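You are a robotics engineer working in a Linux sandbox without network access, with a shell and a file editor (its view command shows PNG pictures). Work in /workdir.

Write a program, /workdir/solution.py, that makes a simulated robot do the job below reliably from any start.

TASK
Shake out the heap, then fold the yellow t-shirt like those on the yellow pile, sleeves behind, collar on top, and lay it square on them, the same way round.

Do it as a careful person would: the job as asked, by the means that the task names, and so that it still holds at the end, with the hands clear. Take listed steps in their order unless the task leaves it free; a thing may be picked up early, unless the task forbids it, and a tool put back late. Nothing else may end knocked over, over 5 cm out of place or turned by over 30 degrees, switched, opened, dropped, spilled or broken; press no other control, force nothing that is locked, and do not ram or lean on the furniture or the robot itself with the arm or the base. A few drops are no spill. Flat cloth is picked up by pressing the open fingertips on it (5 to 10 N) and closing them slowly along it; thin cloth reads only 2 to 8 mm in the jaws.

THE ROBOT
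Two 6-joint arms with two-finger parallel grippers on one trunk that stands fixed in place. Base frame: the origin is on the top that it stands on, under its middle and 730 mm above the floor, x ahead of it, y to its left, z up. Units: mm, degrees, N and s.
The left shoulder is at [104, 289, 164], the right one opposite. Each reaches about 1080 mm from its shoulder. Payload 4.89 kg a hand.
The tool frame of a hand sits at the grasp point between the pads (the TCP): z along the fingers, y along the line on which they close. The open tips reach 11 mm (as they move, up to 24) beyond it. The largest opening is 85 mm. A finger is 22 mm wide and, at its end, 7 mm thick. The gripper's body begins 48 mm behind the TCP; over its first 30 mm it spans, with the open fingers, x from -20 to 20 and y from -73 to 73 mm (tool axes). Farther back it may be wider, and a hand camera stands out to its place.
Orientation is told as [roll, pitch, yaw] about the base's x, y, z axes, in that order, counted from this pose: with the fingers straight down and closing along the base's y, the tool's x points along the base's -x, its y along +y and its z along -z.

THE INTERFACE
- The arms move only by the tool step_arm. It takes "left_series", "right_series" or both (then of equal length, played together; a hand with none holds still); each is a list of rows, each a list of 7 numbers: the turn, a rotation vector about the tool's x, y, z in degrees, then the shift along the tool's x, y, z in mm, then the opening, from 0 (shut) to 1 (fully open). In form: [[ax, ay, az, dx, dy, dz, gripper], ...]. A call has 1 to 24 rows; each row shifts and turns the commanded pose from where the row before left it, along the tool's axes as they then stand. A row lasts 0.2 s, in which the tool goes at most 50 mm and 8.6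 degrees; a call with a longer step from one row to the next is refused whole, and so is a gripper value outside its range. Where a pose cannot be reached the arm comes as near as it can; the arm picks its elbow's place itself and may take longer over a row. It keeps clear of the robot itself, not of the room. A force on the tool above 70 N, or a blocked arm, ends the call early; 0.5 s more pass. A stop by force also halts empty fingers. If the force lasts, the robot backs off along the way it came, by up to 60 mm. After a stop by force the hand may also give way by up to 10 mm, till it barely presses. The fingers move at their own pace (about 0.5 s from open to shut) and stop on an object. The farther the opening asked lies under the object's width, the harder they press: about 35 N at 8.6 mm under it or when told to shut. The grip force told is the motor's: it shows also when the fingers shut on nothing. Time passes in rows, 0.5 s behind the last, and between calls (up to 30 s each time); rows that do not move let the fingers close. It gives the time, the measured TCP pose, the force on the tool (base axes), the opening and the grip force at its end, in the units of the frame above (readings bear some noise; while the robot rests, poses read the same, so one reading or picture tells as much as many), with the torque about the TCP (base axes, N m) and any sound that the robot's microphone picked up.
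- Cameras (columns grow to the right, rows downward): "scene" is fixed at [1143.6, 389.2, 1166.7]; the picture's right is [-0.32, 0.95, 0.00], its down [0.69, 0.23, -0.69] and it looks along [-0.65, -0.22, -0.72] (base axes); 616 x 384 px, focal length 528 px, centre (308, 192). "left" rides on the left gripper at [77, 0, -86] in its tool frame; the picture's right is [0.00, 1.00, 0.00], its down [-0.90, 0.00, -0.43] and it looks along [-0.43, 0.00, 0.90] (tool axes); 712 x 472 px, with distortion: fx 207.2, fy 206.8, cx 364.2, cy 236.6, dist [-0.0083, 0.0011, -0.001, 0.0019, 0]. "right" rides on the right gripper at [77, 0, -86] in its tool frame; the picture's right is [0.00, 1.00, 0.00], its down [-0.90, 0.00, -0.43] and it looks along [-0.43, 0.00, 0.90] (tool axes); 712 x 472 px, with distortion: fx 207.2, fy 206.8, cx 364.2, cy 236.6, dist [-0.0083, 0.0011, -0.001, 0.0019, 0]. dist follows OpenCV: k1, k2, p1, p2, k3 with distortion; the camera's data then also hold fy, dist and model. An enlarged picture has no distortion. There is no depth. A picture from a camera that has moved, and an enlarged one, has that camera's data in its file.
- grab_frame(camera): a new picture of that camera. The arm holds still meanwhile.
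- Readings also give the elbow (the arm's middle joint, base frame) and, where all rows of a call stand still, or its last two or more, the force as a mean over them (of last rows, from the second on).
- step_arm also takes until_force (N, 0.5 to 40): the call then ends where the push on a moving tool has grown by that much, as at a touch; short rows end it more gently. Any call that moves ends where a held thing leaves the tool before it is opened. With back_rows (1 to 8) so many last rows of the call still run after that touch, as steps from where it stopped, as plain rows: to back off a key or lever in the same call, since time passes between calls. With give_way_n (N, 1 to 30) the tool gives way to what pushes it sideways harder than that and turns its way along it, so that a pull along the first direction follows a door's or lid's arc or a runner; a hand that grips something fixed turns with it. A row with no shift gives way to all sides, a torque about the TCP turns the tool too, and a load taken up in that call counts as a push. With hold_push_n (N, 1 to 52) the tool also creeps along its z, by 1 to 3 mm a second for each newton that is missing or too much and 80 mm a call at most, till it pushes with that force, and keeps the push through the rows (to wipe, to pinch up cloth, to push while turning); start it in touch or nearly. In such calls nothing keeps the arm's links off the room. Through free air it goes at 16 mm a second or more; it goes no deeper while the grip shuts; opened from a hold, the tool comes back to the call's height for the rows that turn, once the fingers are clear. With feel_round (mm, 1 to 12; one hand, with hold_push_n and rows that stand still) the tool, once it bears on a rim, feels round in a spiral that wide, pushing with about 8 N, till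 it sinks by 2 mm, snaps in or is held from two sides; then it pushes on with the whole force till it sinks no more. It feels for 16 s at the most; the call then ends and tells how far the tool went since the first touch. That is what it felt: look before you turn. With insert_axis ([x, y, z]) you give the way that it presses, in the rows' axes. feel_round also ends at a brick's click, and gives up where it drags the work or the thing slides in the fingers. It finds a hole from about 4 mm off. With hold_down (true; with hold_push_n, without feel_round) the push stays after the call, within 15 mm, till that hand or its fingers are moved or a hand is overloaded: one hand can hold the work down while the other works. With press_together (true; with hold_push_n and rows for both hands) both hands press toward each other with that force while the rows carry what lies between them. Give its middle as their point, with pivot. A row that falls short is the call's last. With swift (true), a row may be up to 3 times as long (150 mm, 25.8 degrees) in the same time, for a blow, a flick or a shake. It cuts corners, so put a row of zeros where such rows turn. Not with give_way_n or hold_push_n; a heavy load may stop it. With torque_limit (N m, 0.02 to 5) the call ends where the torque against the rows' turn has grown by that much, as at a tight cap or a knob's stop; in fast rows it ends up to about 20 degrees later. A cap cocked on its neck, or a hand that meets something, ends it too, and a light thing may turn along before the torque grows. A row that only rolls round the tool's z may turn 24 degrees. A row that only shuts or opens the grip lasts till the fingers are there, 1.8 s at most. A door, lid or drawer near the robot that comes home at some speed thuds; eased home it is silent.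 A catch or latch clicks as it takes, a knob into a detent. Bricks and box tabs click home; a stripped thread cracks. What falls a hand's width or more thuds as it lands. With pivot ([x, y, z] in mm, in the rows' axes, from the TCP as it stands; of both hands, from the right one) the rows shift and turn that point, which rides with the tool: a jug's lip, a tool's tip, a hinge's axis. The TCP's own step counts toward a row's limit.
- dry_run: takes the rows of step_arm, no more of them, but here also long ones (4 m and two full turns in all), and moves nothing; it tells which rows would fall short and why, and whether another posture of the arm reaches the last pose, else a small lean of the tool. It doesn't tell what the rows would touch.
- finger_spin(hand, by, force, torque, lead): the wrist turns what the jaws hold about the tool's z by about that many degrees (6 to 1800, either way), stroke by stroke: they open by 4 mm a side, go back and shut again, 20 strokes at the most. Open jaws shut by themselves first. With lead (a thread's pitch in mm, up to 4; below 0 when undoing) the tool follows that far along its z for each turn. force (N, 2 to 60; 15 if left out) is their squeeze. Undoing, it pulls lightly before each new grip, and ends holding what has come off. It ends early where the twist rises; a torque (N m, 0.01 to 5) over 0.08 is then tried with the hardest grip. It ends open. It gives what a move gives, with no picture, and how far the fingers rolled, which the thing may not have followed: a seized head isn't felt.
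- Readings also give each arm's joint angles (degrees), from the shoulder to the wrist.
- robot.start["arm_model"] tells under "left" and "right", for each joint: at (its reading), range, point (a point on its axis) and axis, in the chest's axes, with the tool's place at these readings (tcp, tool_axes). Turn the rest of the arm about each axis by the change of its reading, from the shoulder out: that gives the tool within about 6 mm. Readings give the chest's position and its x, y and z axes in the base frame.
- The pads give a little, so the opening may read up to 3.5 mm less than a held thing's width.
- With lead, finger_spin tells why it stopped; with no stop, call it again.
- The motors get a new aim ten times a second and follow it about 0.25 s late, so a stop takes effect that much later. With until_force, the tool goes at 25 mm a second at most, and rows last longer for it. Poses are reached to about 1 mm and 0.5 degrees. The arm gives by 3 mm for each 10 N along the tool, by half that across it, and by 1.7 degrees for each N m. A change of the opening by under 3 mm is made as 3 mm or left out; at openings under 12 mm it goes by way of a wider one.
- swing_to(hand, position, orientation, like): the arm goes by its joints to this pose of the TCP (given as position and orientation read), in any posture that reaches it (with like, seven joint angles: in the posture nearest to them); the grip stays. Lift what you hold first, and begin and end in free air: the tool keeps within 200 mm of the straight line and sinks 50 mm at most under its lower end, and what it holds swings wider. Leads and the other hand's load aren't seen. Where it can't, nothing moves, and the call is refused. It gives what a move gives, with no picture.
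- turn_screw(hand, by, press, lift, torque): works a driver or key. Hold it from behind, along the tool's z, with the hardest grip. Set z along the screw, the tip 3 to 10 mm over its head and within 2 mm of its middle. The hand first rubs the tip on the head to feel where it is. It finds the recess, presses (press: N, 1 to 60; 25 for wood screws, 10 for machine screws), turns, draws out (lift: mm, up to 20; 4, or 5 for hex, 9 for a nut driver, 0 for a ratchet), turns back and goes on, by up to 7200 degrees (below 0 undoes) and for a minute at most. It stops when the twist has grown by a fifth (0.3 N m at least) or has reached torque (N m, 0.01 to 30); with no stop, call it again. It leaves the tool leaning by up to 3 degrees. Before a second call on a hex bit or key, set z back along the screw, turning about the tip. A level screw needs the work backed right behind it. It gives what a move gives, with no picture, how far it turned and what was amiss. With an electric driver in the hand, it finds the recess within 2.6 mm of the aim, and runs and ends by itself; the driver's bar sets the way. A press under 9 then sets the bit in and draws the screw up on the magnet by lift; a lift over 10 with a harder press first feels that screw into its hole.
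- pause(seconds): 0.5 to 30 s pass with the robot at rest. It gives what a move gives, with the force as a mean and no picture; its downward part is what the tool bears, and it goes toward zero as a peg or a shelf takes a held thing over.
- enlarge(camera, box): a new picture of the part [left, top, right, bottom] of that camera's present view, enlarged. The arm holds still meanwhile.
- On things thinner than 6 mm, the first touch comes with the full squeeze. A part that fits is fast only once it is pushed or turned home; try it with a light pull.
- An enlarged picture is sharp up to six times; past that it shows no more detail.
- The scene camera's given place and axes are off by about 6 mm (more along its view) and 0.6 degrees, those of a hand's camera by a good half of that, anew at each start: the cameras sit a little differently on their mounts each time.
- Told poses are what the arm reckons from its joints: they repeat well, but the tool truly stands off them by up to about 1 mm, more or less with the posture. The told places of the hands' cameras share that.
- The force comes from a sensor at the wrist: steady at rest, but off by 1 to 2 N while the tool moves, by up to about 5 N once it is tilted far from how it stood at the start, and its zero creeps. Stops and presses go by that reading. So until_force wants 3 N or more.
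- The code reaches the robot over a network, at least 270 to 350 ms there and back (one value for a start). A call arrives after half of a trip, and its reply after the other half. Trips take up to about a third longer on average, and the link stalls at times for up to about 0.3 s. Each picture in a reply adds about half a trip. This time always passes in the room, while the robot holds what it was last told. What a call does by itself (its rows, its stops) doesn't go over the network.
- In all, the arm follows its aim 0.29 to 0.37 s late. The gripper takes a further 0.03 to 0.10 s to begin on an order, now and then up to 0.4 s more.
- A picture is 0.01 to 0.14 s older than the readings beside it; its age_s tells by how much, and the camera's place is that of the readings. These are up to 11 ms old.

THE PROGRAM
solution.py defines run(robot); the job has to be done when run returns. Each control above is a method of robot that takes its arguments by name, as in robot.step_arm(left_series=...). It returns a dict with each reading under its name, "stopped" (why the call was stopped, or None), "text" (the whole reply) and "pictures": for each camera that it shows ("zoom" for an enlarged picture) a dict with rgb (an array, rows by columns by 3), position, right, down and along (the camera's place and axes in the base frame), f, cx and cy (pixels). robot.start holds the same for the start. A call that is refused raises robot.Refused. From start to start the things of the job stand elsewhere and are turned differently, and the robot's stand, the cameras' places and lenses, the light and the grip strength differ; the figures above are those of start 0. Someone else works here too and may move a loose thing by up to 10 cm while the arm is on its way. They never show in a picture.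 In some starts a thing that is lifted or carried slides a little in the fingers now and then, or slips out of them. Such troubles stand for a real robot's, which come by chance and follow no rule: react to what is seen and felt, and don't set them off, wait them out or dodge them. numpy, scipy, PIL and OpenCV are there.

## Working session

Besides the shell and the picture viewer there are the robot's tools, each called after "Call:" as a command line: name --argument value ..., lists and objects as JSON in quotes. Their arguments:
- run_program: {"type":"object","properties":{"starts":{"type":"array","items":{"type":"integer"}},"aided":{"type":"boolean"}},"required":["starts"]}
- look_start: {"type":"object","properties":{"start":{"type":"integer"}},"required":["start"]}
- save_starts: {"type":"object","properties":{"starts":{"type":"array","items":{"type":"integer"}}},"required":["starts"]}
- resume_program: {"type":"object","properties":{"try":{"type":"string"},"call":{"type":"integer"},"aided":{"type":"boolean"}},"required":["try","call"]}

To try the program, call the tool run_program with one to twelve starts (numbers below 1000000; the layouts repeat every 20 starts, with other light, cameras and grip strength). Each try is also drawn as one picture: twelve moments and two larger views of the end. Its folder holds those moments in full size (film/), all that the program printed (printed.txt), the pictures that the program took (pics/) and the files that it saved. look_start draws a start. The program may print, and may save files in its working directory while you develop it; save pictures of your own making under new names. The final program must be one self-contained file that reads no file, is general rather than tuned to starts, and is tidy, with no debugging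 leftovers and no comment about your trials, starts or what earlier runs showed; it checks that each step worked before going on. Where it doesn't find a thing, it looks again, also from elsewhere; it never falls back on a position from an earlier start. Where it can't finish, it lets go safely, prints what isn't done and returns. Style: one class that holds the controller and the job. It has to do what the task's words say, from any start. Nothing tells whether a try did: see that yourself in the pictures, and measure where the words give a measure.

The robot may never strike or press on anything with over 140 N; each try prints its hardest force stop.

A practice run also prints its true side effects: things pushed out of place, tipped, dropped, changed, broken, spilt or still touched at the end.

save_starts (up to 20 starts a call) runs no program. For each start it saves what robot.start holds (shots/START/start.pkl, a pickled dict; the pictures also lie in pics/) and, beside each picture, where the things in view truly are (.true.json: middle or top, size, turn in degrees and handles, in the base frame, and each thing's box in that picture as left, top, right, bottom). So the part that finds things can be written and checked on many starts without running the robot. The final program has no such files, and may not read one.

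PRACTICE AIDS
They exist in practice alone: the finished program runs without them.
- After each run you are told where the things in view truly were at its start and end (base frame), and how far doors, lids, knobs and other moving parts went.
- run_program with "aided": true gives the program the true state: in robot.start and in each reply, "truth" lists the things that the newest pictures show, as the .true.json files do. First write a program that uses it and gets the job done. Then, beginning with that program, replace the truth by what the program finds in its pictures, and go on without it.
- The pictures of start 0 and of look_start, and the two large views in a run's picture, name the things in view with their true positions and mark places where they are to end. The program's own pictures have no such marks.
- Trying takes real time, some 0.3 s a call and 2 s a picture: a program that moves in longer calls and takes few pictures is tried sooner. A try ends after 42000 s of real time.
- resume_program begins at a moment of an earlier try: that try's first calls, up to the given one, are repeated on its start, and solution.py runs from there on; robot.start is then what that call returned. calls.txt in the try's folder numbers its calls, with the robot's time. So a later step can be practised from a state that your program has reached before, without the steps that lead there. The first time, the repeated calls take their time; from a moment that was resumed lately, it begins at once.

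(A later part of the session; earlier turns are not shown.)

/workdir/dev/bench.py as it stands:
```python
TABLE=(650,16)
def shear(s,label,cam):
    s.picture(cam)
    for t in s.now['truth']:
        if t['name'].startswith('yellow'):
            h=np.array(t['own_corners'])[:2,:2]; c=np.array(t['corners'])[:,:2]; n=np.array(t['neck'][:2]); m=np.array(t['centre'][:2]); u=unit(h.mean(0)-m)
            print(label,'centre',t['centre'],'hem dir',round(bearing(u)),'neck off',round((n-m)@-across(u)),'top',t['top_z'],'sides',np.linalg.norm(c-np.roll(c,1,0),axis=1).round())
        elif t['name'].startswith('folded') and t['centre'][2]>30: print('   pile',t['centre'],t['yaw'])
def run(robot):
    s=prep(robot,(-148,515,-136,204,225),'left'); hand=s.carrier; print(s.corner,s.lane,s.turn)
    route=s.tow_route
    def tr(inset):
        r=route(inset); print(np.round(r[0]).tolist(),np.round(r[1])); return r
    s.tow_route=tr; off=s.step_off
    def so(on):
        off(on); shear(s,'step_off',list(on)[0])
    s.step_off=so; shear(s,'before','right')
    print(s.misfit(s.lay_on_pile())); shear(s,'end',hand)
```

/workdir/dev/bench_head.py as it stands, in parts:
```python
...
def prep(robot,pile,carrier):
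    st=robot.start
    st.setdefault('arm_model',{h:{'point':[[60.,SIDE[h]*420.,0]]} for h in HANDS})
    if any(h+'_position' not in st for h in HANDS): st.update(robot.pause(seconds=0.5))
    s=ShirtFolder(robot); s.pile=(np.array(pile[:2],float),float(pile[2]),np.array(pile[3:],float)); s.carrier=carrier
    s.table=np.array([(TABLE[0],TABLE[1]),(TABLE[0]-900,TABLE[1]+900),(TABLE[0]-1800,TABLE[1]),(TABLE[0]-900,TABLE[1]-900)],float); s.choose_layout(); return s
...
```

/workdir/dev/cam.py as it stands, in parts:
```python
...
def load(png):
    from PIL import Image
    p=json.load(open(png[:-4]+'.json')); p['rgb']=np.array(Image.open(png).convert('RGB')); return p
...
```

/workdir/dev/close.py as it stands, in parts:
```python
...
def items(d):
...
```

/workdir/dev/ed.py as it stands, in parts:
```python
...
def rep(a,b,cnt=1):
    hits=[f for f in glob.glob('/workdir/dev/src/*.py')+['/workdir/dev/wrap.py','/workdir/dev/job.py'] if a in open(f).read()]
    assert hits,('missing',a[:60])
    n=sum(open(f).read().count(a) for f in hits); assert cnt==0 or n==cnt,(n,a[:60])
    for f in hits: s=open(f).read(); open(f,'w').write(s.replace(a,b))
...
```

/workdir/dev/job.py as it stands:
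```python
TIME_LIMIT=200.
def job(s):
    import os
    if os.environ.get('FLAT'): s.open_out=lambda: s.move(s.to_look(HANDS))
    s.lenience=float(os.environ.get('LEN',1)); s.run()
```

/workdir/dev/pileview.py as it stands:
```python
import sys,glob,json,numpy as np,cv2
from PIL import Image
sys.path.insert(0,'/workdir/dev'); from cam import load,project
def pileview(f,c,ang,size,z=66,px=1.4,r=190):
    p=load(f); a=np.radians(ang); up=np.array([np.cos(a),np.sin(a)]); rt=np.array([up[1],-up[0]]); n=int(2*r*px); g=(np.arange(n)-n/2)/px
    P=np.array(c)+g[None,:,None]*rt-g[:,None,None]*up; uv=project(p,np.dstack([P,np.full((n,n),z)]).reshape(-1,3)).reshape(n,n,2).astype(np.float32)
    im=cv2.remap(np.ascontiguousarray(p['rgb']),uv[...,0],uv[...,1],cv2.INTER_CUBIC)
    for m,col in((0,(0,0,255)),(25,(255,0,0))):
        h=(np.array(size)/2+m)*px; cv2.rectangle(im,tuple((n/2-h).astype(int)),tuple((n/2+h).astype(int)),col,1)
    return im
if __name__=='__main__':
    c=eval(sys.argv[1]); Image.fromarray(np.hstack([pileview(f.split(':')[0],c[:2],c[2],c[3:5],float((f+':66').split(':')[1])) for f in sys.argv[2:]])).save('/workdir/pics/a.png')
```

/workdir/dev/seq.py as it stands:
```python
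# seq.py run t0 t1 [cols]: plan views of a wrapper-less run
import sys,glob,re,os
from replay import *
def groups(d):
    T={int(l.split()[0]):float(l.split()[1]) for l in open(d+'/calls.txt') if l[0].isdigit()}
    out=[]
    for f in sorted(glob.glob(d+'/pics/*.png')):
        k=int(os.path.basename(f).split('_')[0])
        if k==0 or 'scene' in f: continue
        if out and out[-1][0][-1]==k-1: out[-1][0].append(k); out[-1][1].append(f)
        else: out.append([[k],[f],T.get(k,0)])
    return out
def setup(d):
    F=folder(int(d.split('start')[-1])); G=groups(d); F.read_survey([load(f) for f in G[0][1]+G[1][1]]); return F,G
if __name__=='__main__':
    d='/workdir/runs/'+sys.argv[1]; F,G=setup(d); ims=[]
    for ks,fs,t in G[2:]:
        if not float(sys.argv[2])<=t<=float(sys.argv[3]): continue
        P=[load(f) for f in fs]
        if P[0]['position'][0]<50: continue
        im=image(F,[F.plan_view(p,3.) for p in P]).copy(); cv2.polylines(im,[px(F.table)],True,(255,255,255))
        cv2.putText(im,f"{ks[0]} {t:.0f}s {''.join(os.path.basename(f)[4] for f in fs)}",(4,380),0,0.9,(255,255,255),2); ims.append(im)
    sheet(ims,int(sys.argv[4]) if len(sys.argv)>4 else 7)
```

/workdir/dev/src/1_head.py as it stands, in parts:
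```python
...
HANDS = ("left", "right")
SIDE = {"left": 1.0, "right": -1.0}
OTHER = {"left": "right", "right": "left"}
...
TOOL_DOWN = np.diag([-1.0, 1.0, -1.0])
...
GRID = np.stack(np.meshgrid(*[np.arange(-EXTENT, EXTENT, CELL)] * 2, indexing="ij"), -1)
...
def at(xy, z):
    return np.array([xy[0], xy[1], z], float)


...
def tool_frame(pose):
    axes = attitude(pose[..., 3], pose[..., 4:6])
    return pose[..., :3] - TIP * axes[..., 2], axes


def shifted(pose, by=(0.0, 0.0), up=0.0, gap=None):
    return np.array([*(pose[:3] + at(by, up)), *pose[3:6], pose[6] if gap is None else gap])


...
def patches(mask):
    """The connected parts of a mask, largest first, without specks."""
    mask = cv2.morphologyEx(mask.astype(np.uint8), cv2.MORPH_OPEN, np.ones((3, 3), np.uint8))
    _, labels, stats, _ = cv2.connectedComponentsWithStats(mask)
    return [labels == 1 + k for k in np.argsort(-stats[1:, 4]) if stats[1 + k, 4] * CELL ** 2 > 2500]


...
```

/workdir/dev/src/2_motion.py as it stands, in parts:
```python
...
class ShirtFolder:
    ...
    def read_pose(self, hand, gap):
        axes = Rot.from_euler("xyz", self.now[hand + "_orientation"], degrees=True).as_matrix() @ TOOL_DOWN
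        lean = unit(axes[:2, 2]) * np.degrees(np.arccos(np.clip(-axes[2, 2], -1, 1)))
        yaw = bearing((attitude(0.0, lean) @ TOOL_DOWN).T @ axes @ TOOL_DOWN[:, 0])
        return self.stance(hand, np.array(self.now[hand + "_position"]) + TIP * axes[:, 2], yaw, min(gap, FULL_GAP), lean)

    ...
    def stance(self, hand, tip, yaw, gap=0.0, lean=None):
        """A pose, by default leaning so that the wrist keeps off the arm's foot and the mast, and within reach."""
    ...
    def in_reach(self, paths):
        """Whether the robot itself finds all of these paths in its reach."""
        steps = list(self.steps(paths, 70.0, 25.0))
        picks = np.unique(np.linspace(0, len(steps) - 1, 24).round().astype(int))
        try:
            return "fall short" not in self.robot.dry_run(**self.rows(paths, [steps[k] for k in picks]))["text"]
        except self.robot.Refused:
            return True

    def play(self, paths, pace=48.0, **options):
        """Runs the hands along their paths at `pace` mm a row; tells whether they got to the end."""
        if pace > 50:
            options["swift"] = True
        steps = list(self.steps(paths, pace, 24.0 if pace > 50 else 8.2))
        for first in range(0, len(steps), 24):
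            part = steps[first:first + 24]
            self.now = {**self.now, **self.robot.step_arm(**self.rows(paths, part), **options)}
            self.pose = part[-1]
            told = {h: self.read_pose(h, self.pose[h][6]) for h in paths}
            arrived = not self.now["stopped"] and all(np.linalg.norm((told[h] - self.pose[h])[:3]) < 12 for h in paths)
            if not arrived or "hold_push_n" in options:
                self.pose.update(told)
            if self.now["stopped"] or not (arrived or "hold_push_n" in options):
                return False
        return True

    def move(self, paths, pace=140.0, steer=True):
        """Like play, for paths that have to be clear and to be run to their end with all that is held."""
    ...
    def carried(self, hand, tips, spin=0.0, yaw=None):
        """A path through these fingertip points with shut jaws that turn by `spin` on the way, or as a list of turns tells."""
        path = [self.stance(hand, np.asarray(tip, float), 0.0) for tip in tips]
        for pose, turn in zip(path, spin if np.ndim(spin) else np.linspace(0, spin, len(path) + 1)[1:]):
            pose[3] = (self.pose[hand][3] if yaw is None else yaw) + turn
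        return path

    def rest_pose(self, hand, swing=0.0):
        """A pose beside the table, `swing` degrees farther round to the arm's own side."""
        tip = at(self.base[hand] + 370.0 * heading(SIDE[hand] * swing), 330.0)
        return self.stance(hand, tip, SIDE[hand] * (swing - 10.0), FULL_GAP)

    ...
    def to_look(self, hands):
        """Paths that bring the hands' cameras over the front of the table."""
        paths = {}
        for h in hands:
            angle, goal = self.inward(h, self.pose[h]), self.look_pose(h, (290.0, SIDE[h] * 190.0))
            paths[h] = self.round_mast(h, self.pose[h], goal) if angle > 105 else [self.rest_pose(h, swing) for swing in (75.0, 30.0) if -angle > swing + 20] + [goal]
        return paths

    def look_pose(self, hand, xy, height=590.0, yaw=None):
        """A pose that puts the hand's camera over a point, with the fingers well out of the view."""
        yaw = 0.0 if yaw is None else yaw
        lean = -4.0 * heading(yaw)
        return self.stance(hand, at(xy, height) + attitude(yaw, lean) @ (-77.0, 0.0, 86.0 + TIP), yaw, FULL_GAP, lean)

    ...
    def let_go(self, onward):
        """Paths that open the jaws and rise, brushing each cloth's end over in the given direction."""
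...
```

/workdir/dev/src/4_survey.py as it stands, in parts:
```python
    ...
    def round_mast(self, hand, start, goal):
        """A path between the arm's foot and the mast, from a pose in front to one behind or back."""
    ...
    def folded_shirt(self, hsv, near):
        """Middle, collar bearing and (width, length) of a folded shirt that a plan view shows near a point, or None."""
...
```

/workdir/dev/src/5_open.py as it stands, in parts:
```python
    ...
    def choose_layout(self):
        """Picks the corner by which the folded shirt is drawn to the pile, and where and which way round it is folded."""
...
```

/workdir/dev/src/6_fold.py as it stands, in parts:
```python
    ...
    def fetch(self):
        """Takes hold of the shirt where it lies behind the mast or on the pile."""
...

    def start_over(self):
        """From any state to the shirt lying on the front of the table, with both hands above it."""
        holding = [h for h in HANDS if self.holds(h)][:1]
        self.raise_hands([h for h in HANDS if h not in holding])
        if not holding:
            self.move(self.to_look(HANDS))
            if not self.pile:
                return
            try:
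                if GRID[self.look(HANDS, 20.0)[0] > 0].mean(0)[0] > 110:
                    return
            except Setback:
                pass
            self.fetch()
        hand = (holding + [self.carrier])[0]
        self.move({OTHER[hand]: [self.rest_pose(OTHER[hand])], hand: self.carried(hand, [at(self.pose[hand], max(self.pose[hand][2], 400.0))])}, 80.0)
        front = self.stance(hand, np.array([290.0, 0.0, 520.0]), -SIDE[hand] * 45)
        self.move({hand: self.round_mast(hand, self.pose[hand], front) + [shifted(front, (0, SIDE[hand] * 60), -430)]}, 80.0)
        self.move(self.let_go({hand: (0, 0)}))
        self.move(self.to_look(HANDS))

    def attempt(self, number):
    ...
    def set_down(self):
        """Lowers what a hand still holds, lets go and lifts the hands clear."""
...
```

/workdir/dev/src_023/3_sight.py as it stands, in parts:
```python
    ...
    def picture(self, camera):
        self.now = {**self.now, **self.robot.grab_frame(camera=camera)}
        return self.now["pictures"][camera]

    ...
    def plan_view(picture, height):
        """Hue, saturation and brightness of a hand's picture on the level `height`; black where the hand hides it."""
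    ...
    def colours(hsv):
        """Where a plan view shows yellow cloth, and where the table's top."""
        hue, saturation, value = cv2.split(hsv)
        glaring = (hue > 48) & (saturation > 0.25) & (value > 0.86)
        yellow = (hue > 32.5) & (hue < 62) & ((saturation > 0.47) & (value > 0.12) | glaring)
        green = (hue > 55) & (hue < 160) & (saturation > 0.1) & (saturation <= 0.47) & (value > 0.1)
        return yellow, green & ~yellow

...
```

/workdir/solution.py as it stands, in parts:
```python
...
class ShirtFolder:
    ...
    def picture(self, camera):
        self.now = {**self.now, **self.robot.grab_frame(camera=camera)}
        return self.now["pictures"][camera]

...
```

```bash
cd /workdir/dev; cat src/5_open.py
```

```text
    # ---- opening the shirt out

    def choose_layout(self):
        """Picks the corner by which the folded shirt is drawn to the pile, and where and which way round it is folded."""
        self.gate = 0.465 * self.base[self.carrier]
        self.lane = bearing(across(self.gate) * SIDE[self.carrier])
        self.corner = np.sign(wrap(self.lane - self.pile[1] - 180.0)) or 1.0
        self.top_hand, self.hem_hand = HANDS if self.corner > 0 else HANDS[::-1]
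        side, options = SIDE[self.top_hand], []
        for tilt, x, y in itertools.product(range(0, 16, 5), range(180, 240, 5), range(-30, 35, 5)):
            middle, turn = np.array([x, y], float), side * (90.0 - tilt)
            spots = np.array([(192, 56 - HALF_LENGTH), (255, HALF_LENGTH - 180), (100, HALF_LENGTH), (-72, 45 - HALF_LENGTH), (-70, HALF_LENGTH - 8)])
            *far, near_hem, near_top = placed(spots * (side, 1), middle, turn)
            feet = np.linalg.norm([near_hem - self.base[self.hem_hand], near_top - self.base[self.top_hand]], axis=1) - 195
            room = [*map(self.on_table, far), *feet, x - 165.0, near_top @ (1.0, -0.75 * side) + 40]
            options.append((min(*room, 18.0) + 0.05 * np.minimum(room, 40.0).sum() - 0.6 * tilt, middle, turn))
        _, self.middle, self.turn = max(options, key=lambda option: option[0])

    def shake_heap(self):
        """Takes the heap by its top, shakes it and draws it out on the table."""
        self.move(self.to_look(HANDS))
        spot = innermost(self.look(HANDS, 30.0)[0] > 0)
        hand = self.hem_hand
        yaw = max((-SIDE[hand] * turn for turn in (45, 75, 15, 105)), key=lambda y: min(15, self.leeway({hand: self.stance(hand, at(spot, 20), y)})))
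        self.make_room(hand, [self.stance(hand, at(spot, z), yaw) for z in (20.0, 260.0)])
        for height in (72.0, 40.0, 16.0):
            over = self.stance(hand, at(spot, height), yaw, FULL_GAP)
            self.move({hand: [shifted(over, up=up) for up in (120, 50, 15, 0)] + [shifted(over, up=2 * i, gap=gap) for i, gap in enumerate((40, 0, 0), 1)]})
            if self.holds(hand):
                break
        else:
            self.move({hand: [shifted(self.pose[hand], up=60, gap=PINCH_GAP)]})
            if not self.pinch({hand: (spot, heading(yaw + 90), [at(spot, 200.0)])}):
                raise Setback("the heap could not be picked up")
        side = SIDE[hand]
        shakes = [(300, -side * 110 + side * 25 * (-1) ** i, 470 + 45 * (-1) ** i) for i in range(5)]
        self.move({hand: self.carried(hand, [at(spot, 260)] + shakes, -side * 45 - self.pose[hand][3])}, 110.0)
        self.move({hand: self.carried(hand, [(300, -side * 110, 320), (290, side * 80, 110), (280, side * 190, 45)])}, 70.0)
        self.move({hand: self.let_go({hand: (0, 0)})[hand] + [self.rest_pose(hand)], OTHER[hand]: [self.pose[OTHER[hand]]] * 5 + [self.side_look(OTHER[hand], -side * 70)]})

    def side_look(self, hand, y):
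        return self.look_pose(hand, (290.0, y), 430.0, -SIDE[hand] * 10.0)

    def pinch_end(self, hand, direction, seen=None):
        """Pinches the corner of the cloth that lies farthest in a direction."""
        for _ in range(3):
            tip, outward = self.farthest_tip(self.look([hand])[0] if seen is None else seen, np.array(direction))
            tip = max((tip - back * outward for back in range(0, 160, 5)), key=lambda p: min(self.on_table(p + 10.0 * outward), 14.0))
            if self.pinch({hand: (tip - 40.0 * outward, outward, [(200, SIDE[hand] * 255, 110)])}):
                return
            self.move({hand: [self.side_look(hand, tip[1] + SIDE[hand] * 100)]})
            seen = None
        raise Setback("the cloth's end could not be pinched")

    def draw_out(self, hand):
        """Hangs the shirt from one hand, shakes it and draws it out; the other hand pinches the end that trails."""
        other, side = OTHER[hand], SIDE[hand]
        high = np.array([300, -side * 150, 625.0])
        lift = self.carried(hand, [self.pose[hand][:3] + 60 * UP, (300, side * 40, 220), (300, 0, 340)], -side * 50 - self.pose[hand][3])
        self.move({hand: lift, other: [self.pose[other], shifted(self.pose[other], gap=PINCH_GAP), self.rest_pose(other)]}, 100.0)
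        self.move({hand: self.carried(hand, [high, high - 80 * UP] * 2 + [high])}, 100.0)
        draw = self.carried(hand, [(300, -side * 190, 560), (300, -side * 40, 440), (300, side * 270, 270)])
        self.move({hand: draw, other: [self.pose[other]] * 2 + [self.side_look(other, -side * 170)]}, 70.0)
        self.pinch_end(other, (0.0, -side))

    def spread(self, slack_width, height):
        """Raises both hands and draws them apart till the cloth is taut; returns how far apart they may stay."""
        self.move({h: self.carried(h, [self.pose[h][:3] + 50 * UP, (440, SIDE[h] * slack_width / 2, height)]) for h in HANDS}, 100.0)
        self.play({h: self.carried(h, [(440, SIDE[h] * (slack_width / 2 + 95), height)]) for h in HANDS}, until_force=3.0)
        if not all(map(self.holds, HANDS)):
            raise Setback("the cloth slipped out of the fingers")
        return self.pose["left"][1] - self.pose["right"][1] - 20.0

    def lay_doubled(self):
        """Lays down the shirt that hangs between a hem corner and the far sleeve, lets that sleeve go and looks."""
        hand, width = self.top_hand, self.spread(np.linalg.norm(self.pose["left"][:3] - self.pose["right"][:3]), 400.0)
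        way = [(470, 0, 360), (420, 0, 300), (260, 0, 150), (205, 10, 90)]
        self.move({h: self.carried(h, [(x, SIDE[h] * (width / 2 - slack), z) for x, slack, z in way]) for h in HANDS}, 70.0)
        self.move({hand: [shifted(self.pose[hand], up=up, gap=PINCH_GAP) for up in (-10, -5, 90)] + [self.look_pose(hand, (310.0, SIDE[hand] * 60.0), 520.0)]})
        return self.look([hand])[0]

    def pinch_free_shoulder(self, seen):
        """Takes and lifts the shoulder that lies on the side of the held hem corner; tells whether it lay free."""
        hand, side, hem = self.top_hand, SIDE[self.top_hand], self.pose[self.hem_hand][:2]
        seen = seen * (GRID[..., 0] > hem[0] + 70)
        if (seen > 0).sum() * CELL ** 2 < 15000:
            return False
        corner, slants = np.array([15 - HALF_WIDTH, 15 - HALF_LENGTH]), np.arange(14.0, 55.0, 5.0)

        def doubled(points, slant):
            along, beside = (points - corner) @ heading(90 - slant), (points - corner) @ heading(-slant)
            return np.stack([side * np.abs(beside), along], -1)

        shapes = [[doubled(layer, slant) for layer in creased(SHIRT, corner, heading(-slant))] for slant in slants]
        k, origin, turn, amiss = self.match(seen, shapes, side * 90.0 + np.array([-9.0, 0.0, 9.0]), hem - (25.0, 0.0))
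        if slants[k] < 31 or amiss > (0.105 if slants[k] > 36 else 0.095) * self.lenience:
            return False
        shoulder = placed(doubled(np.array([-SHOULDER, HALF_LENGTH - 36]), slants[k]), origin, turn)
        turn -= side * slants[k]
        along, outward = heading(turn), self.far_side(turn)
        spot = self.edge_along(seen, shoulder, along) - 32.0 * along - PINCH_GAP / 2 * outward
        spin = wrap(side * 90.0 - turn)
        if not self.pinch({hand: (spot, outward, [at(spot, 120), (440, side * 190, 450), (110, side * 190, 40)])}, spin=spin):
            return False
        self.move({hand: self.carried(hand, [self.pose[hand][:3] + 120 * UP], spin)}, 100.0)
        return True

    @staticmethod
    def edge_along(seen, start, outward):
        """Where the cloth ends on a line through a point near its edge."""
        line = start + np.arange(-60.0, 100.0, 2.0)[:, None] * outward
        inside = np.where(seen[tuple(cell_of(line).T)] > 0, 1, -1)
        return line[np.argmax(np.cumsum(inside))]

    def ends_in_sleeve(self, seen, direction):
        """Whether the cloth's outermost corner narrows behind a cuff's width, as a sleeve does and the hem does not."""
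        away = np.linalg.norm(GRID[seen > 0] - self.farthest_tip(seen, direction)[0], axis=1)
        inner, outer = ((np.abs(away - radius) < 7).sum() / radius for radius in (82.0, 132.0))
        return outer < 0.885 * inner

    def open_out(self):
        """From any state to the shirt lying open across the table, by the corners that trail when it is drawn out."""
        side, ahead = SIDE[self.top_hand], np.array([1.0, 0.0])
        self.shake_heap()
        self.pinch_end(self.top_hand, (0.0, side))
        self.draw_out(self.top_hand)
        holder, missed = self.hem_hand, False
        for _ in range(7):
            self.draw_out(holder)
            seen, holder = self.lay_doubled(), self.top_hand
            if self.pinch_free_shoulder(seen):
                width = self.spread(340.0, 450.0)
                if 352 < width < 422:
                    return self.lay_open(width)
                if missed:
                    self.draw_out(self.top_hand)
                holder, missed = self.hem_hand, not missed
                continue
            if not self.ends_in_sleeve(seen, ahead):
                holder = self.hem_hand
                self.move({holder: self.let_go({holder: (0, 0)})[holder], self.top_hand: [self.rest_pose(self.top_hand)]})
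            self.pinch_end(holder, ahead, seen)
        raise Setback("the shirt did not open")

    def lay_open(self, width):
        """Lays down the shirt that hangs by the shoulder and the hem corner of one side, where the table has most room."""
        side, outward = SIDE[self.top_hand], np.array([1.0, 0.0])
        middle = max(range(-20, 41, 10), key=lambda y: min(self.on_table((490, y + side * 110)), self.on_table((420, y - side * HALF_LENGTH))))
        hem = np.array([100.0, middle - side * (HALF_LENGTH - 28)])
        routes = {self.hem_hand: self.way_down(hem, outward, SLEEVE + 150), self.top_hand: self.way_down(hem + (5, side * width), outward, SLEEVE + SHOULDER)}
        self.lay(routes, {self.hem_hand: side * 90.0 - self.pose[self.hem_hand][3], self.top_hand: 0.0}, -outward)

    @staticmethod
    def way_down(end, outward, hang):
        """The way of a hand that lays down cloth of this hanging length, so that it lies `outward` of the way's end."""
        way = np.vstack([hang * np.array([(1.16, 1.1), (0.95, 0.8), (0.355, 0.355)]), (22, 42), (0, 13)])
        return [at(end + out * outward, z) for out, z in way]

    def lay(self, routes, spins, onward):
        """Lays down the shirt that hangs from both hands, its lower end first."""
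        self.move({h: self.carried(h, [self.pose[h][:3] + 50 * UP, routes[h][0]], spins[h]) for h in HANDS}, 100.0)
        self.move({h: self.carried(h, routes[h][1:]) for h in HANDS}, 60.0)
        self.release({h: onward for h in HANDS})

    def step_off(self, onward):
        """Lets go, brushing the cloth's ends over as far as the arms have room for that."""
        for share in (1.0, 0.5, 0.0):
            paths, room = self.steer(self.let_go({h: share * direction for h, direction in onward.items()}))
            if room > 15 or room > 0 and self.in_reach(paths):
                break
        if not self.play(paths):
            self.raise_hands(onward)

    def release(self, onward):
        """Lets go and brings the cameras back over the table."""
        self.step_off(onward)
        self.move(self.to_look(HANDS))

    def raise_hands(self, hands):
        """Opens the jaws and raises the hands, the one farther from the mast first."""
        for hand in sorted(hands, key=lambda h: -np.linalg.norm(self.pose[h][:2])):
            heights = (2.0, 4.0, 6.0 + max(0.0, 100 - self.pose[hand][2]), 8.0 + max(0.0, 300 - self.pose[hand][2]))
            self.play(self.steer({hand: [shifted(self.pose[hand], up=up, gap=PINCH_GAP) for up in heights]})[0])
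```

```bash
cd /workdir/dev; ls ../runs/032_start200/pics | grep png | tr '\n' ' '; echo; sed -n 1,200p ../runs/032_start200/calls.txt | awk '{printf "%s:%s ", $1, $4}' | sed 's/step_arm/S/g; s/grab_frame/G/g; s/dry_run/D/g'; echo; cat bench_head.py; cat mk.sh; cat cam.py | head -30; grep -n "def picture" -A10 src/*.py
```

```text
000_left.png 000_right.png 000_scene.png 002_left.png 003_right.png 006_left.png 007_right.png 009_right.png 014_left.png 015_right.png 023_left.png 032_right.png 040_left.png 050_left.png 064_left.png 065_right.png 074_left.png 075_right.png 084_left.png 085_right.png 093_left.png 094_right.png 
1:S 2:G 3:G 4:S 5:G 6:G 7:S 8:G 9:S 10:S 11:S 12:G 13:G 14:S 15:S 16:S 17:S 18:S 19:G 20:S 21:S 22:S 23:S 24:S 25:G 26:S 27:S 28:S 29:S 30:S 31:G 32:D 33:S 34:S 35:S 36:S 37:S 38:S 39:G 40:S 41:S 42:S 43:S 44:S 45:S 46:S 47:S 48:S 49:G 50:G 51:S 52:S 53:S 54:S 55:S 56:S 57:G 58:G 59:S 60:S 61:S 62:S 63:S 64:S 65:G 66:G 67:S 68:S 69:S 70:S 71:S 72:G 73:G 74:D 75:D 76:D 77:S 78:S 79:S 80:S 81:S 82:S 83:S 84:S 85:S 86:S 87:S 88:S 89:S 90:S 91:S 92:S 93:S 94:S 95:S 96:S 97:S 98:S 99:S 100:S 101:S 102:S 103:S 104:S 

import traceback
def prep(robot,pile,carrier):
    st=robot.start
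    st.setdefault('arm_model',{h:{'point':[[60.,SIDE[h]*420.,0]]} for h in HANDS})
    if any(h+'_position' not in st for h in HANDS): st.update(robot.pause(seconds=0.5))
    s=ShirtFolder(robot); s.pile=(np.array(pile[:2],float),float(pile[2]),np.array(pile[3:],float)); s.carrier=carrier
    s.table=np.array([(TABLE[0],TABLE[1]),(TABLE[0]-900,TABLE[1]+900),(TABLE[0]-1800,TABLE[1]),(TABLE[0]-900,TABLE[1]-900)],float); s.choose_layout(); return s
def tell(s,label,cam='scene'):
    h=s.carrier; f=np.round(s.now[h+'_contact_force'],1).tolist(); p=np.round(s.read_pose(h,0)[:6]).tolist(); g=s.now[h+'_finger_gap']
    if cam: s.picture(cam)
    T=[(t['name'][:6],np.round(t['centre']).tolist(),t.get('top_z'),t.get('turn') or t.get('yaw_deg')) for t in s.now.get('truth',[]) if 'yellow' in t['name']] if cam else ''
    print(label,p,'F',f,'g',g,T)
cd /workdir; cat dev/src/[1-9]*.py dev/bench_head.py dev/bench.py > solution.py
import numpy as np, cv2, json, pickle
def project(pic,P):
    P=np.asarray(P,float); d=P-np.asarray(pic['position'])
    z=d@np.asarray(pic['along']); x=d@np.asarray(pic['right'])/z; y=d@np.asarray(pic['down'])/z
    if 'dist' in pic and pic['dist'] is not None:
        k1,k2,p1,p2,k3=pic['dist']; r=x*x+y*y; g=1+k1*r+k2*r*r+k3*r**3
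        x,y=x*g+2*p1*x*y+p2*(r+2*x*x), y*g+p1*(r+2*y*y)+2*p2*x*y
    u=pic['f']*x+pic['cx']; v=pic.get('fy',pic['f'])*y+pic['cy']
    u=np.where(z>1,u,-1e4); v=np.where(z>1,v,-1e4)
    return np.stack([u,v],-1)
def top(pic,x0,x1,y0,y1,s,z=0):
    # image: up = +x, left = +y
    xs=np.arange(x1,x0,-s); ys=np.arange(y1,y0,-s)
    X,Y=np.meshgrid(xs,ys,indexing='ij')
    uv=project(pic,np.stack([X,Y,np.full_like(X,z,dtype=float)],-1)).astype(np.float32)
    return cv2.remap(np.asarray(pic['rgb']),uv[...,0],uv[...,1],cv2.INTER_LINEAR)
def grid(im,x0,x1,y0,y1,s,step=200):
    im=im.copy()
    for x in range(int(np.ceil(x0/step))*step,int(x1)+1,step):
        r=int((x1-x)/s); cv2.line(im,(0,r),(im.shape[1],r),(255,255,255) if x==0 else (140,140,140),1); cv2.putText(im,str(x),(2,r-2),0,0.35,(255,255,0))
    for y in range(int(np.ceil(y0/step))*step,int(y1)+1,step):
        c=int((y1-y)/s); cv2.line(im,(c,0),(c,im.shape[0]),(255,255,255) if y==0 else (140,140,140),1); cv2.putText(im,str(y),(c+2,10),0,0.35,(255,255,0))
    return im
def load(png):
    from PIL import Image
    p=json.load(open(png[:-4]+'.json')); p['rgb']=np.array(Image.open(png).convert('RGB')); return p
def save(name,im):
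    from PIL import Image
    Image.fromarray(im).save(name)
src/3_sight.py:3:    def picture(self, camera):
src/3_sight.py-4-        self.now = {**self.now, **self.robot.grab_frame(camera=camera)}
src/3_sight.py-5-        return self.now["pictures"][camera]
src/3_sight.py-6-
src/3_sight.py-7-    @staticmethod
src/3_sight.py-8-    def plan_view(picture, height):
src/3_sight.py-9-        """Hue, saturation and brightness of a hand's picture on the level `height`; black where the hand hides it."""
src/3_sight.py-10-        rays = np.dstack([GRID, np.full(GRID.shape[:2], height)]).astype(np.float32) - np.float32(picture["position"])
src/3_sight.py-11-        right, down, depth = (rays @ np.float32(picture[axis]) for axis in ("right", "down", "along"))
src/3_sight.py-12-        x, y = right / np.maximum(depth, 1.0), down / np.maximum(depth, 1.0)
src/3_sight.py-13-        hidden = (depth < 1.0) | (np.abs(x) > 2) | (np.abs(y) > 2) | ((y > 0.13) & (np.abs(x) < 0.36 + 1.45 * y))
```

```bash
cd /workdir/dev; ls ../runs/032_start200/film; cat bench.py | head -60; cat res.py | head -50
```

```text
00_0s.png
01_16s.png
02_36s.png
03_50s.png
04_71s.png
05_82s.png
06_99s.png
07_116s.png
08_141s.png
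09_158s.png
10_189s.png
11_204s.png
TABLE=(650,16)
def shear(s,label,cam):
    s.picture(cam)
    for t in s.now['truth']:
        if t['name'].startswith('yellow'):
            h=np.array(t['own_corners'])[:2,:2]; c=np.array(t['corners'])[:,:2]; n=np.array(t['neck'][:2]); m=np.array(t['centre'][:2]); u=unit(h.mean(0)-m)
            print(label,'centre',t['centre'],'hem dir',round(bearing(u)),'neck off',round((n-m)@-across(u)),'top',t['top_z'],'sides',np.linalg.norm(c-np.roll(c,1,0),axis=1).round())
        elif t['name'].startswith('folded') and t['centre'][2]>30: print('   pile',t['centre'],t['yaw'])
def run(robot):
    s=prep(robot,(-148,515,-136,204,225),'left'); hand=s.carrier; print(s.corner,s.lane,s.turn)
    route=s.tow_route
    def tr(inset):
        r=route(inset); print(np.round(r[0]).tolist(),np.round(r[1])); return r
    s.tow_route=tr; off=s.step_off
    def so(on):
        off(on); shear(s,'step_off',list(on)[0])
    s.step_off=so; shear(s,'before','right')
    print(s.misfit(s.lay_on_pile())); shear(s,'end',hand)
# res.py runs...: per tow: strip, packet, pile before, pile after
from seq import *
from pileview import pileview
def results(d):
    F,G=setup(d); out=[]; pile=None; fronts=[]; prev=None
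    for ks,fs,t in G[2:]:
        p=load(fs[0]); pos=p['position']
        if pos[0]>50 and len(fs)==2: fronts.append(fs)
        elif abs(pos[2]-500)<8 and len(fs)==1 and pos[0]<50:
            v=F.plan_view(p,50.); m=[GRID[q].mean(0) for q in patches(F.colours(v)[0])]; m=min(m,key=lambda a:np.linalg.norm(a-pos[:2])); pile=F.folded_shirt(v,m) or pile; pf=fs[0]; nf=len(fronts)
        elif abs(pos[2]-420)<8 and pos[0]<50: out.append((fronts[nf-1],fronts[-1],pf,fs[0],pile))
    return F,out
def box(F,fs,z,turn):
    it=iter(fs); F.picture=lambda h: load(next(it)); seen,_=F.look(HANDS,z); F.lenience=9; return F.seen_box(seen,turn)
if __name__=='__main__':
    rows=[]; W=300
    for r in sys.argv[1:]:
        F,out=results('/workdir/runs/'+r)
        for a,b,pf,f,pile in out:
            F.pile=pile; F.carrier=min(HANDS,key=lambda h: np.linalg.norm(pile[0]-F.base[h])); F.choose_layout()
            m1,u1,s1=box(F,a,6.,F.turn); m2,u2,s2=box(F,b,15.,F.turn); near=lambda fs,c:min(fs,key=lambda f:np.linalg.norm(np.array(load(f)['position'][:2])-c))
            F.move=lambda *a,**k:0; F.view_over=lambda *a:0; F.picture=lambda h: load(f)
            try: mis=np.round(F.misfit(s2))
            except Setback: mis=None
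            print(r,os.path.basename(f),'pile',pile[0].round(),round(pile[1]),pile[2].round(),'strip',m1.round(),round(bearing(u1)),s1.round(),'packet',m2.round(),round(bearing(u2)),s2.round(),mis)
            t=[pileview(near(a,m1+120*u1),m1+120*u1,bearing(u1),(200,240),6,W/360,180),pileview(near(a,m1-120*u1),m1-120*u1,bearing(u1)+180,(200,240),6,W/360,180),pileview(near(b,m2),m2,bearing(u2)+180,pile[2],15,W/360,180),pileview(pf,pile[0],pile[1],pile[2],50,W/360,180),pileview(f,pile[0],pile[1],pile[2],64,W/360,180)]
            row=np.hstack([cv2.resize(x,(W,W)) for x in t]); cv2.putText(row,f'{r} {os.path.basename(f)} {mis}',(3,14),0,0.5,(255,255,255)); rows.append(row)
    for k in range(0,len(rows),5): Image.fromarray(np.vstack(rows[k:k+5])).save(f'/workdir/pics/{"abcd"[k//5]}.png')
```

```bash
cd /workdir/dev; cat > so_replay.py <<'E'
from seq import *
import traceback,itertools
d='/workdir/runs/032_start200'
def make(drys,lost):
    F,G=setup(d)
    p=load(d+'/pics/009_right.png'); v=F.plan_view(p,50.); m=min((GRID[q].mean(0) for q in patches(F.colours(v)[0])),key=lambda a:np.linalg.norm(a-p['position'][:2]))
    F.pile=F.folded_shirt(v,m); F.carrier='right'; F.choose_layout()
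    class R:
        Refused=RuntimeError
        def __init__(s): s.n=0; s.dry=iter(drys); s.pose={}; s.gap={h:85. for h in HANDS}; s.lost=False
        def state(s):
            o={'stopped':None,'t':0}
            for h,(p,A) in s.pose.items():
                o[h+'_position']=p; o[h+'_orientation']=Rot.from_matrix(A@TOOL_DOWN).as_euler('xyz',degrees=True); o[h+'_finger_gap']=s.gap[h] if s.gap[h] else (0. if s.lost and h==lost else 3.)
            return o
        def grab_frame(s,camera): return {'pictures':{camera:load(d+'/pics/'+{'left':'093_left','right':'094_right'}[camera]+'.png')}}
        def dry_run(s,**k): return {'text':next(s.dry,'')}
        def step_arm(s,**k):
            for h in HANDS:
                for r in k.get(h+'_series',[]):
                    p,A=s.pose[h]; s.pose[h]=(p+A@r[3:6],A@Rot.from_rotvec(r[:3],degrees=True).as_matrix()); s.gap[h]=r[6]*85
            s.n+=1; s.lost=s.n>=3
            print('  call',s.n,[len(v) for n,v in k.items() if 'series' in n],{h:s.pose[h][0].round().tolist() for h in HANDS}); return s.state()
    F.robot=r=R()
    for h in HANDS: F.pose[h]=F.look_pose(h,(290.,SIDE[h]*190.)); r.pose[h]=tool_frame(F.pose[h])
    F.now={**F.now,**r.state()}; F.picture=lambda c: r.grab_frame(c)['pictures'][c]
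    return F
if __name__=='__main__':
  for drys in (['fall short','fall short',''],['fall short']*3):
   for lost in HANDS:
    F=make(drys,lost); print(drys,lost,F.pile,F.turn)
    for f in (F.fold_in_half,F.start_over):
        try: f()
        except Setback as e: print(e,[l.lineno for l in traceback.extract_tb(e.__traceback__)],[l.name for l in traceback.extract_tb(e.__traceback__)],{h:F.pose[h].round().tolist() for h in HANDS})
E
python3 so_replay.py
```

```text
['fall short', 'fall short', ''] left (array([-456., -294.]), np.float64(-45.0), array([195.58272671, 219.65444692])) 90.0
  call 1 [13, 13] {'left': [156.0, 199.0, 25.0], 'right': [296.0, 196.0, 25.0]}
  call 2 [9, 9] {'left': [157.0, 174.0, 27.0], 'right': [297.0, 171.0, 27.0]}
  call 3 [22, 22] {'left': [153.0, -214.0, 74.0], 'right': [295.0, -217.0, 77.0]}
the cloth slipped out of the fingers [33, 1008, 364] ['<module>', 'fold_in_half', 'move'] {'left': [153.0, -226.0, 54.0, 1.0, 1.0, -32.0, 0.0], 'right': [293.0, -218.0, 53.0, 181.0, -4.0, -3.0, 0.0]}
  call 4 [10] {'left': [153.0, -214.0, 328.0], 'right': [295.0, -217.0, 77.0]}
  call 5 [9, 9] {'left': [430.0, 420.0, 354.0], 'right': [295.0, -217.0, 424.0]}
  call 6 [12] {'left': [430.0, 420.0, 354.0], 'right': [287.0, -66.0, 113.0]}
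  call 7 [6] {'left': [430.0, 420.0, 354.0], 'right': [287.0, -66.0, 190.0]}
  call 8 [3, 3] {'left': [361.0, 190.0, 499.0], 'right': [361.0, -190.0, 499.0]}
['fall short', 'fall short', ''] right (array([-456., -294.]), np.float64(-45.0), array([195.58272671, 219.65444692])) 90.0
  call 1 [13, 13] {'left': [156.0, 199.0, 25.0], 'right': [296.0, 196.0, 25.0]}
  call 2 [9, 9] {'left': [157.0, 174.0, 27.0], 'right': [297.0, 171.0, 27.0]}
  call 3 [22, 22] {'left': [153.0, -214.0, 74.0], 'right': [295.0, -217.0, 77.0]}
the cloth slipped out of the fingers [33, 1008, 364] ['<module>', 'fold_in_half', 'move'] {'left': [153.0, -226.0, 54.0, 1.0, 1.0, -32.0, 0.0], 'right': [293.0, -218.0, 53.0, 181.0, -4.0, -3.0, 0.0]}
  call 4 [9] {'left': [153.0, -214.0, 74.0], 'right': [295.0, -217.0, 332.0]}
  call 5 [8, 8] {'left': [152.0, -215.0, 421.0], 'right': [430.0, -420.0, 354.0]}
  call 6 [10] {'left': [287.0, 66.0, 113.0], 'right': [430.0, -420.0, 354.0]}
  call 7 [6] {'left': [287.0, 66.0, 190.0], 'right': [430.0, -420.0, 354.0]}
  call 8 [3, 3] {'left': [361.0, 190.0, 499.0], 'right': [361.0, -190.0, 499.0]}
['fall short', 'fall short', 'fall short'] left (array([-456., -294.]), np.float64(-45.0), array([195.58272671, 219.65444692])) 90.0
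  call 1 [15, 15] {'left': [296.0, 196.0, 25.0], 'right': [147.0, 199.0, 29.0]}
  call 2 [9, 9] {'left': [297.0, 171.0, 27.0], 'right': [148.0, 174.0, 31.0]}
  call 3 [18, 18] {'left': [306.0, -218.0, 73.0], 'right': [158.0, -216.0, 75.0]}
the cloth slipped out of the fingers [33, 1008, 364] ['<module>', 'fold_in_half', 'move'] {'left': [293.0, -218.0, 53.0, -179.0, -32.0, -1.0, 0.0], 'right': [153.0, -226.0, 54.0, 181.0, -12.0, -25.0, 0.0]}
  call 4 [9] {'left': [306.0, -218.0, 328.0], 'right': [158.0, -216.0, 75.0]}
  call 5 [9, 9] {'left': [430.0, 420.0, 354.0], 'right': [158.0, -216.0, 421.0]}
  call 6 [13] {'left': [430.0, 420.0, 354.0], 'right': [287.0, -66.0, 113.0]}
  call 7 [6] {'left': [430.0, 420.0, 354.0], 'right': [287.0, -66.0, 190.0]}
  call 8 [3, 3] {'left': [361.0, 190.0, 499.0], 'right': [361.0, -190.0, 499.0]}
['fall short', 'fall short', 'fall short'] right (array([-456., -294.]), np.float64(-45.0), array([195.58272671, 219.65444692])) 90.0
  call 1 [15, 15] {'left': [296.0, 196.0, 25.0], 'right': [147.0, 199.0, 29.0]}
  call 2 [9, 9] {'left': [297.0, 171.0, 27.0], 'right': [148.0, 174.0, 31.0]}
  call 3 [18, 18] {'left': [306.0, -218.0, 73.0], 'right': [158.0, -216.0, 75.0]}
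the cloth slipped out of the fingers [33, 1008, 364] ['<module>', 'fold_in_half', 'move'] {'left': [293.0, -218.0, 53.0, -179.0, -32.0, -1.0, 0.0], 'right': [153.0, -226.0, 54.0, 181.0, -12.0, -25.0, 0.0]}
  call 4 [9] {'left': [306.0, -218.0, 73.0], 'right': [158.0, -216.0, 329.0]}
  call 5 [8, 8] {'left': [289.0, -206.0, 420.0], 'right': [430.0, -420.0, 354.0]}
  call 6 [12] {'left': [287.0, 66.0, 113.0], 'right': [430.0, -420.0, 354.0]}
  call 7 [6] {'left': [287.0, 66.0, 190.0], 'right': [430.0, -420.0, 354.0]}
  call 8 [3, 3] {'left': [361.0, 190.0, 499.0], 'right': [361.0, -190.0, 499.0]}
```

View /workdir/runs/032_start200/film/10_189s.png

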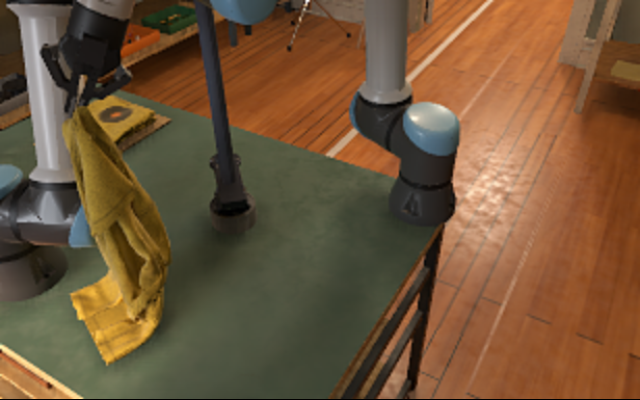

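```bash
cd /workdir/dev; cat ed.py; python3 - <<'E'
from ed import *
rep('''            self.fetch()
        hand = (holding + [self.carrier])[0]
        self.move({OTHER[hand]: [self.rest_pose(OTHER[hand])], hand: self.carried(hand, [at(self.pose[hand], max(self.pose[hand][2], 400.0))])}, 80.0)
        front = self.stance(hand, np.array([290.0, 0.0, 520.0]), -SIDE[hand] * 45)
        self.move({hand: self.round_mast(hand, self.pose[hand], front) + [shifted(front, (0, SIDE[hand] * 60), -430)]}, 80.0)
        self.move(self.let_go({hand: (0, 0)}))
        self.move(self.to_look(HANDS))
''','''            self.fetch()
        try:
            self.bring_to_front((holding + [self.carrier])[0])
        except Setback:
            self.set_down()
            raise
        self.move(self.to_look(HANDS))
''')
rep('''    def start_over(self):
''','''    def bring_to_front(self, hand):
        """Carries the shirt that a hand holds to the front of the table and lays it down there."""
        self.move({OTHER[hand]: [self.rest_pose(OTHER[hand])], hand: self.carried(hand, [at(self.pose[hand], max(self.pose[hand][2], 400.0))])}, 80.0)
        front = self.stance(hand, np.array([290.0, 0.0, 520.0]), -SIDE[hand] * 45)
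        self.move({hand: self.round_mast(hand, self.pose[hand], front) + [shifted(front, (0, SIDE[hand] * 60), -430)]}, 80.0)
        self.move(self.let_go({hand: (0, 0)}))

    def start_over(self):
''')
E
python3 - <<'E'
import sys; sys.path.insert(0,'/workdir/dev')
from seq import *
F,G=setup('/workdir/runs/032_start200'); print(F.table.round().tolist())
E
```

```text
import glob
def rep(a,b,cnt=1):
    hits=[f for f in glob.glob('/workdir/dev/src/*.py')+['/workdir/dev/wrap.py','/workdir/dev/job.py'] if a in open(f).read()]
    assert hits,('missing',a[:60])
    n=sum(open(f).read().count(a) for f in hits); assert cnt==0 or n==cnt,(n,a[:60])
    for f in hits: s=open(f).read(); open(f,'w').write(s.replace(a,b))
def method(name,text):
    import re
    for f in glob.glob('/workdir/dev/src/*.py'):
        s=open(f).read(); m=re.search(r'(    @staticmethod\n)?    def '+name+r'\(.*?(?=^    def |^    @|^    # ----|^\S|\Z)',s,re.S|re.M)
        if m: open(f,'w').write(s[:m.start()]+(text.strip('\n')+'\n\n' if text else '')+s[m.end():]); return
    raise Exception(name)
[[-224.0, -888.0], [610.0, -54.0], [50.0, 506.0], [-784.0, -328.0]]
```

```bash
cd /workdir/dev; cat > bench.py <<'E'
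TABLE=(610,-54)
def run(robot):
    s=prep(robot,(-456,-294,-45,196,220),'right'); s.table=np.array([[-224.0, -888.0], [610.0, -54.0], [50.0, 506.0], [-784.0, -328.0]]); s.choose_layout()
    print({h:(s.pose[h].round().tolist(),s.now[h+'_finger_gap']) for h in HANDS}); print(s.now.get('text'))
    play=s.play
    def pl(paths,*a,**k):
        ok=play(paths,*a,**k); print('play',ok,{h:(paths[h][-1].round().tolist(),s.pose[h].round().tolist()) for h in paths})
        if not ok: print(s.now['text'][:1500])
        return ok
    s.play=pl
    for k in range(3):
        try:
            s.start_over(); print('started over',k); break
        except Setback as e: print(e,[(l.name,l.lineno) for l in traceback.extract_tb(e.__traceback__)])
    s.picture('scene')
E
sh mk.sh; cd ..; python3 -c "import ast;ast.parse(open('solution.py').read())"
```

```text
(no output)
```

Call:
resume_program --try "032_start200" --call 79

```text
start 200: the program ran to its end; ended at 184 s after 11 calls; force stops 0; side effects: none; picture: runs/033_start200/film.png
truly, at the start (base frame, mm): yellow band t-shirt middle [338.0, 51.0, 35.0], its own corners (two of the hem, then the upper outer ends) [[266.0, 15.0, 2.0], [323.0, 68.0, 1.0], [402.0, -27.0, 1.0], [250.0, 84.0, 3.0]], the middle of its top edge [445.0, 51.0, 2.0], 17% lying open
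truly, at the end (base frame, mm): yellow band t-shirt middle [190.0, -211.0, 33.0], its own corners (two of the hem, then the upper outer ends) [[288.0, -272.0, 11.0], [201.0, -311.0, 10.0], [252.0, -172.0, 29.0], [149.0, -124.0, 8.0]], the middle of its top edge [134.0, -206.0, 58.0], 18% lying open
, 0.02]
right_finger_gap: 85.2
right_finger_force: 0.1
right_joint angles: [-16.5, -22.5, 0.0, 107.2, 84.3, 90.7, -53.9]
right_elbow: [-94.1, -367.0, 556.9]
right hand out of reach, approached as far as the arm can: row 8 (row 8: the arm would meet the other arm; short by 11.0 mm and 8.0 degrees)
left joints allow a turn about the tool's z of: [240.0, -100.0]
right joints allow a turn about the tool's z of: [230.0, -120.0]
chest position: [0.3, 0.0, 164.1]
chest axes: [[1.0, 0.0001, 0.0], [-0.0001, 1.0, 0.0], [0.0, 0.0, 1.0]]
stops so far: 1
stopped in row 8 (left hand): the arm was blocked (arm near the other arm); the commanded pose is now the measured one
play False {'left': ([152.0, -226.0, 120.0, 1.0, -32.0, -32.0, 0.0], [152.0, -226.0, 233.0, 1.0, -14.0, -30.0, 0.0])}
t: 173.4
left_position: [157.4, -214.0, 252.8]
left_orientation: [-30.4, 13.5, -3.1]
left_contact_force: [1.3, 0.5, -1.1]
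left_moment: [-0.17, 0.2, -0.06]
left_finger_gap: 3.1
left_finger_force: 17.8
left_joint angles: [59.0, 9.3, 0.0, 105.1, 134.4, 63.2, 64.4]
left_elbow: [89.1, 357.1, 583.0]
left hand out of reach, approached as far as the arm can: row 6 (row 6: the arm would meet the other arm; short by 20.0 mm and 6.0 degrees)
right_position: [409.5, -386.6, 349.9]
right_orientation: [0.0, 0.8, 37.6]
right_contact_force: [0.0, 0.2, 0.8]
right_moment: [0.0, -0.01, 0.03]
right_finger_gap: 85.2
right_finger_force: 0.0
right_joint angles: [-16.5, -22.5, 0.0, 107.2, 84.2, 90.7, -54.1]
right_elbow: [-94.1, -367.0, 556.9]
left joints allow a turn about the tool's z of: [240.0, -110.0]
chest position: [0.2, 0.0, 164.1]
chest axes: [[1.0, 0.0, 0.0], [0.0, 1.0, 0.0], [0.0, 0.0, 1.0]]
stops so far: 1
play True {'right': ([410.0, -387.0, 334.0, 37.0, -1.0, -0.0, 50.0], [410.0, -387.0, 334.0, 37.0, -1.0, -0.0, 50.0])}
play True {'left': ([152.0, -226.0, 308.0, 1.0, -14.0, -30.0, 50.0], [152.0, -226.0, 308.0, 1.0, -14.0, -30.0, 50.0])}
a hand did not arrive [('run', 1189), ('start_over', 1119), ('bring_to_front', 1099), ('move', 366)]
play True {'right': ([410.0, -387.0, 342.0, 37.0, -1.0, -0.0, 50.0], [410.0, -387.0, 342.0, 37.0, -1.0, -0.0, 50.0])}
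play True {'left': ([152.0, -226.0, 316.0, 1.0, -14.0, -30.0, 50.0], [152.0, -226.0, 316.0, 1.0, -14.0, -30.0, 50.0])}
play True {'left': ([359.0, 190.0, 475.0, -0.0, -4.0, -0.0, 85.0], [359.0, 190.0, 475.0, -0.0, -4.0, 0.0, 85.0]), 'right': ([359.0, -190.0, 475.0, 0.0, -4.0, -0.0, 85.0], [359.0, -190.0, 475.0, 0.0, -4.0, 0.0, 85.0])}
started over 1
```

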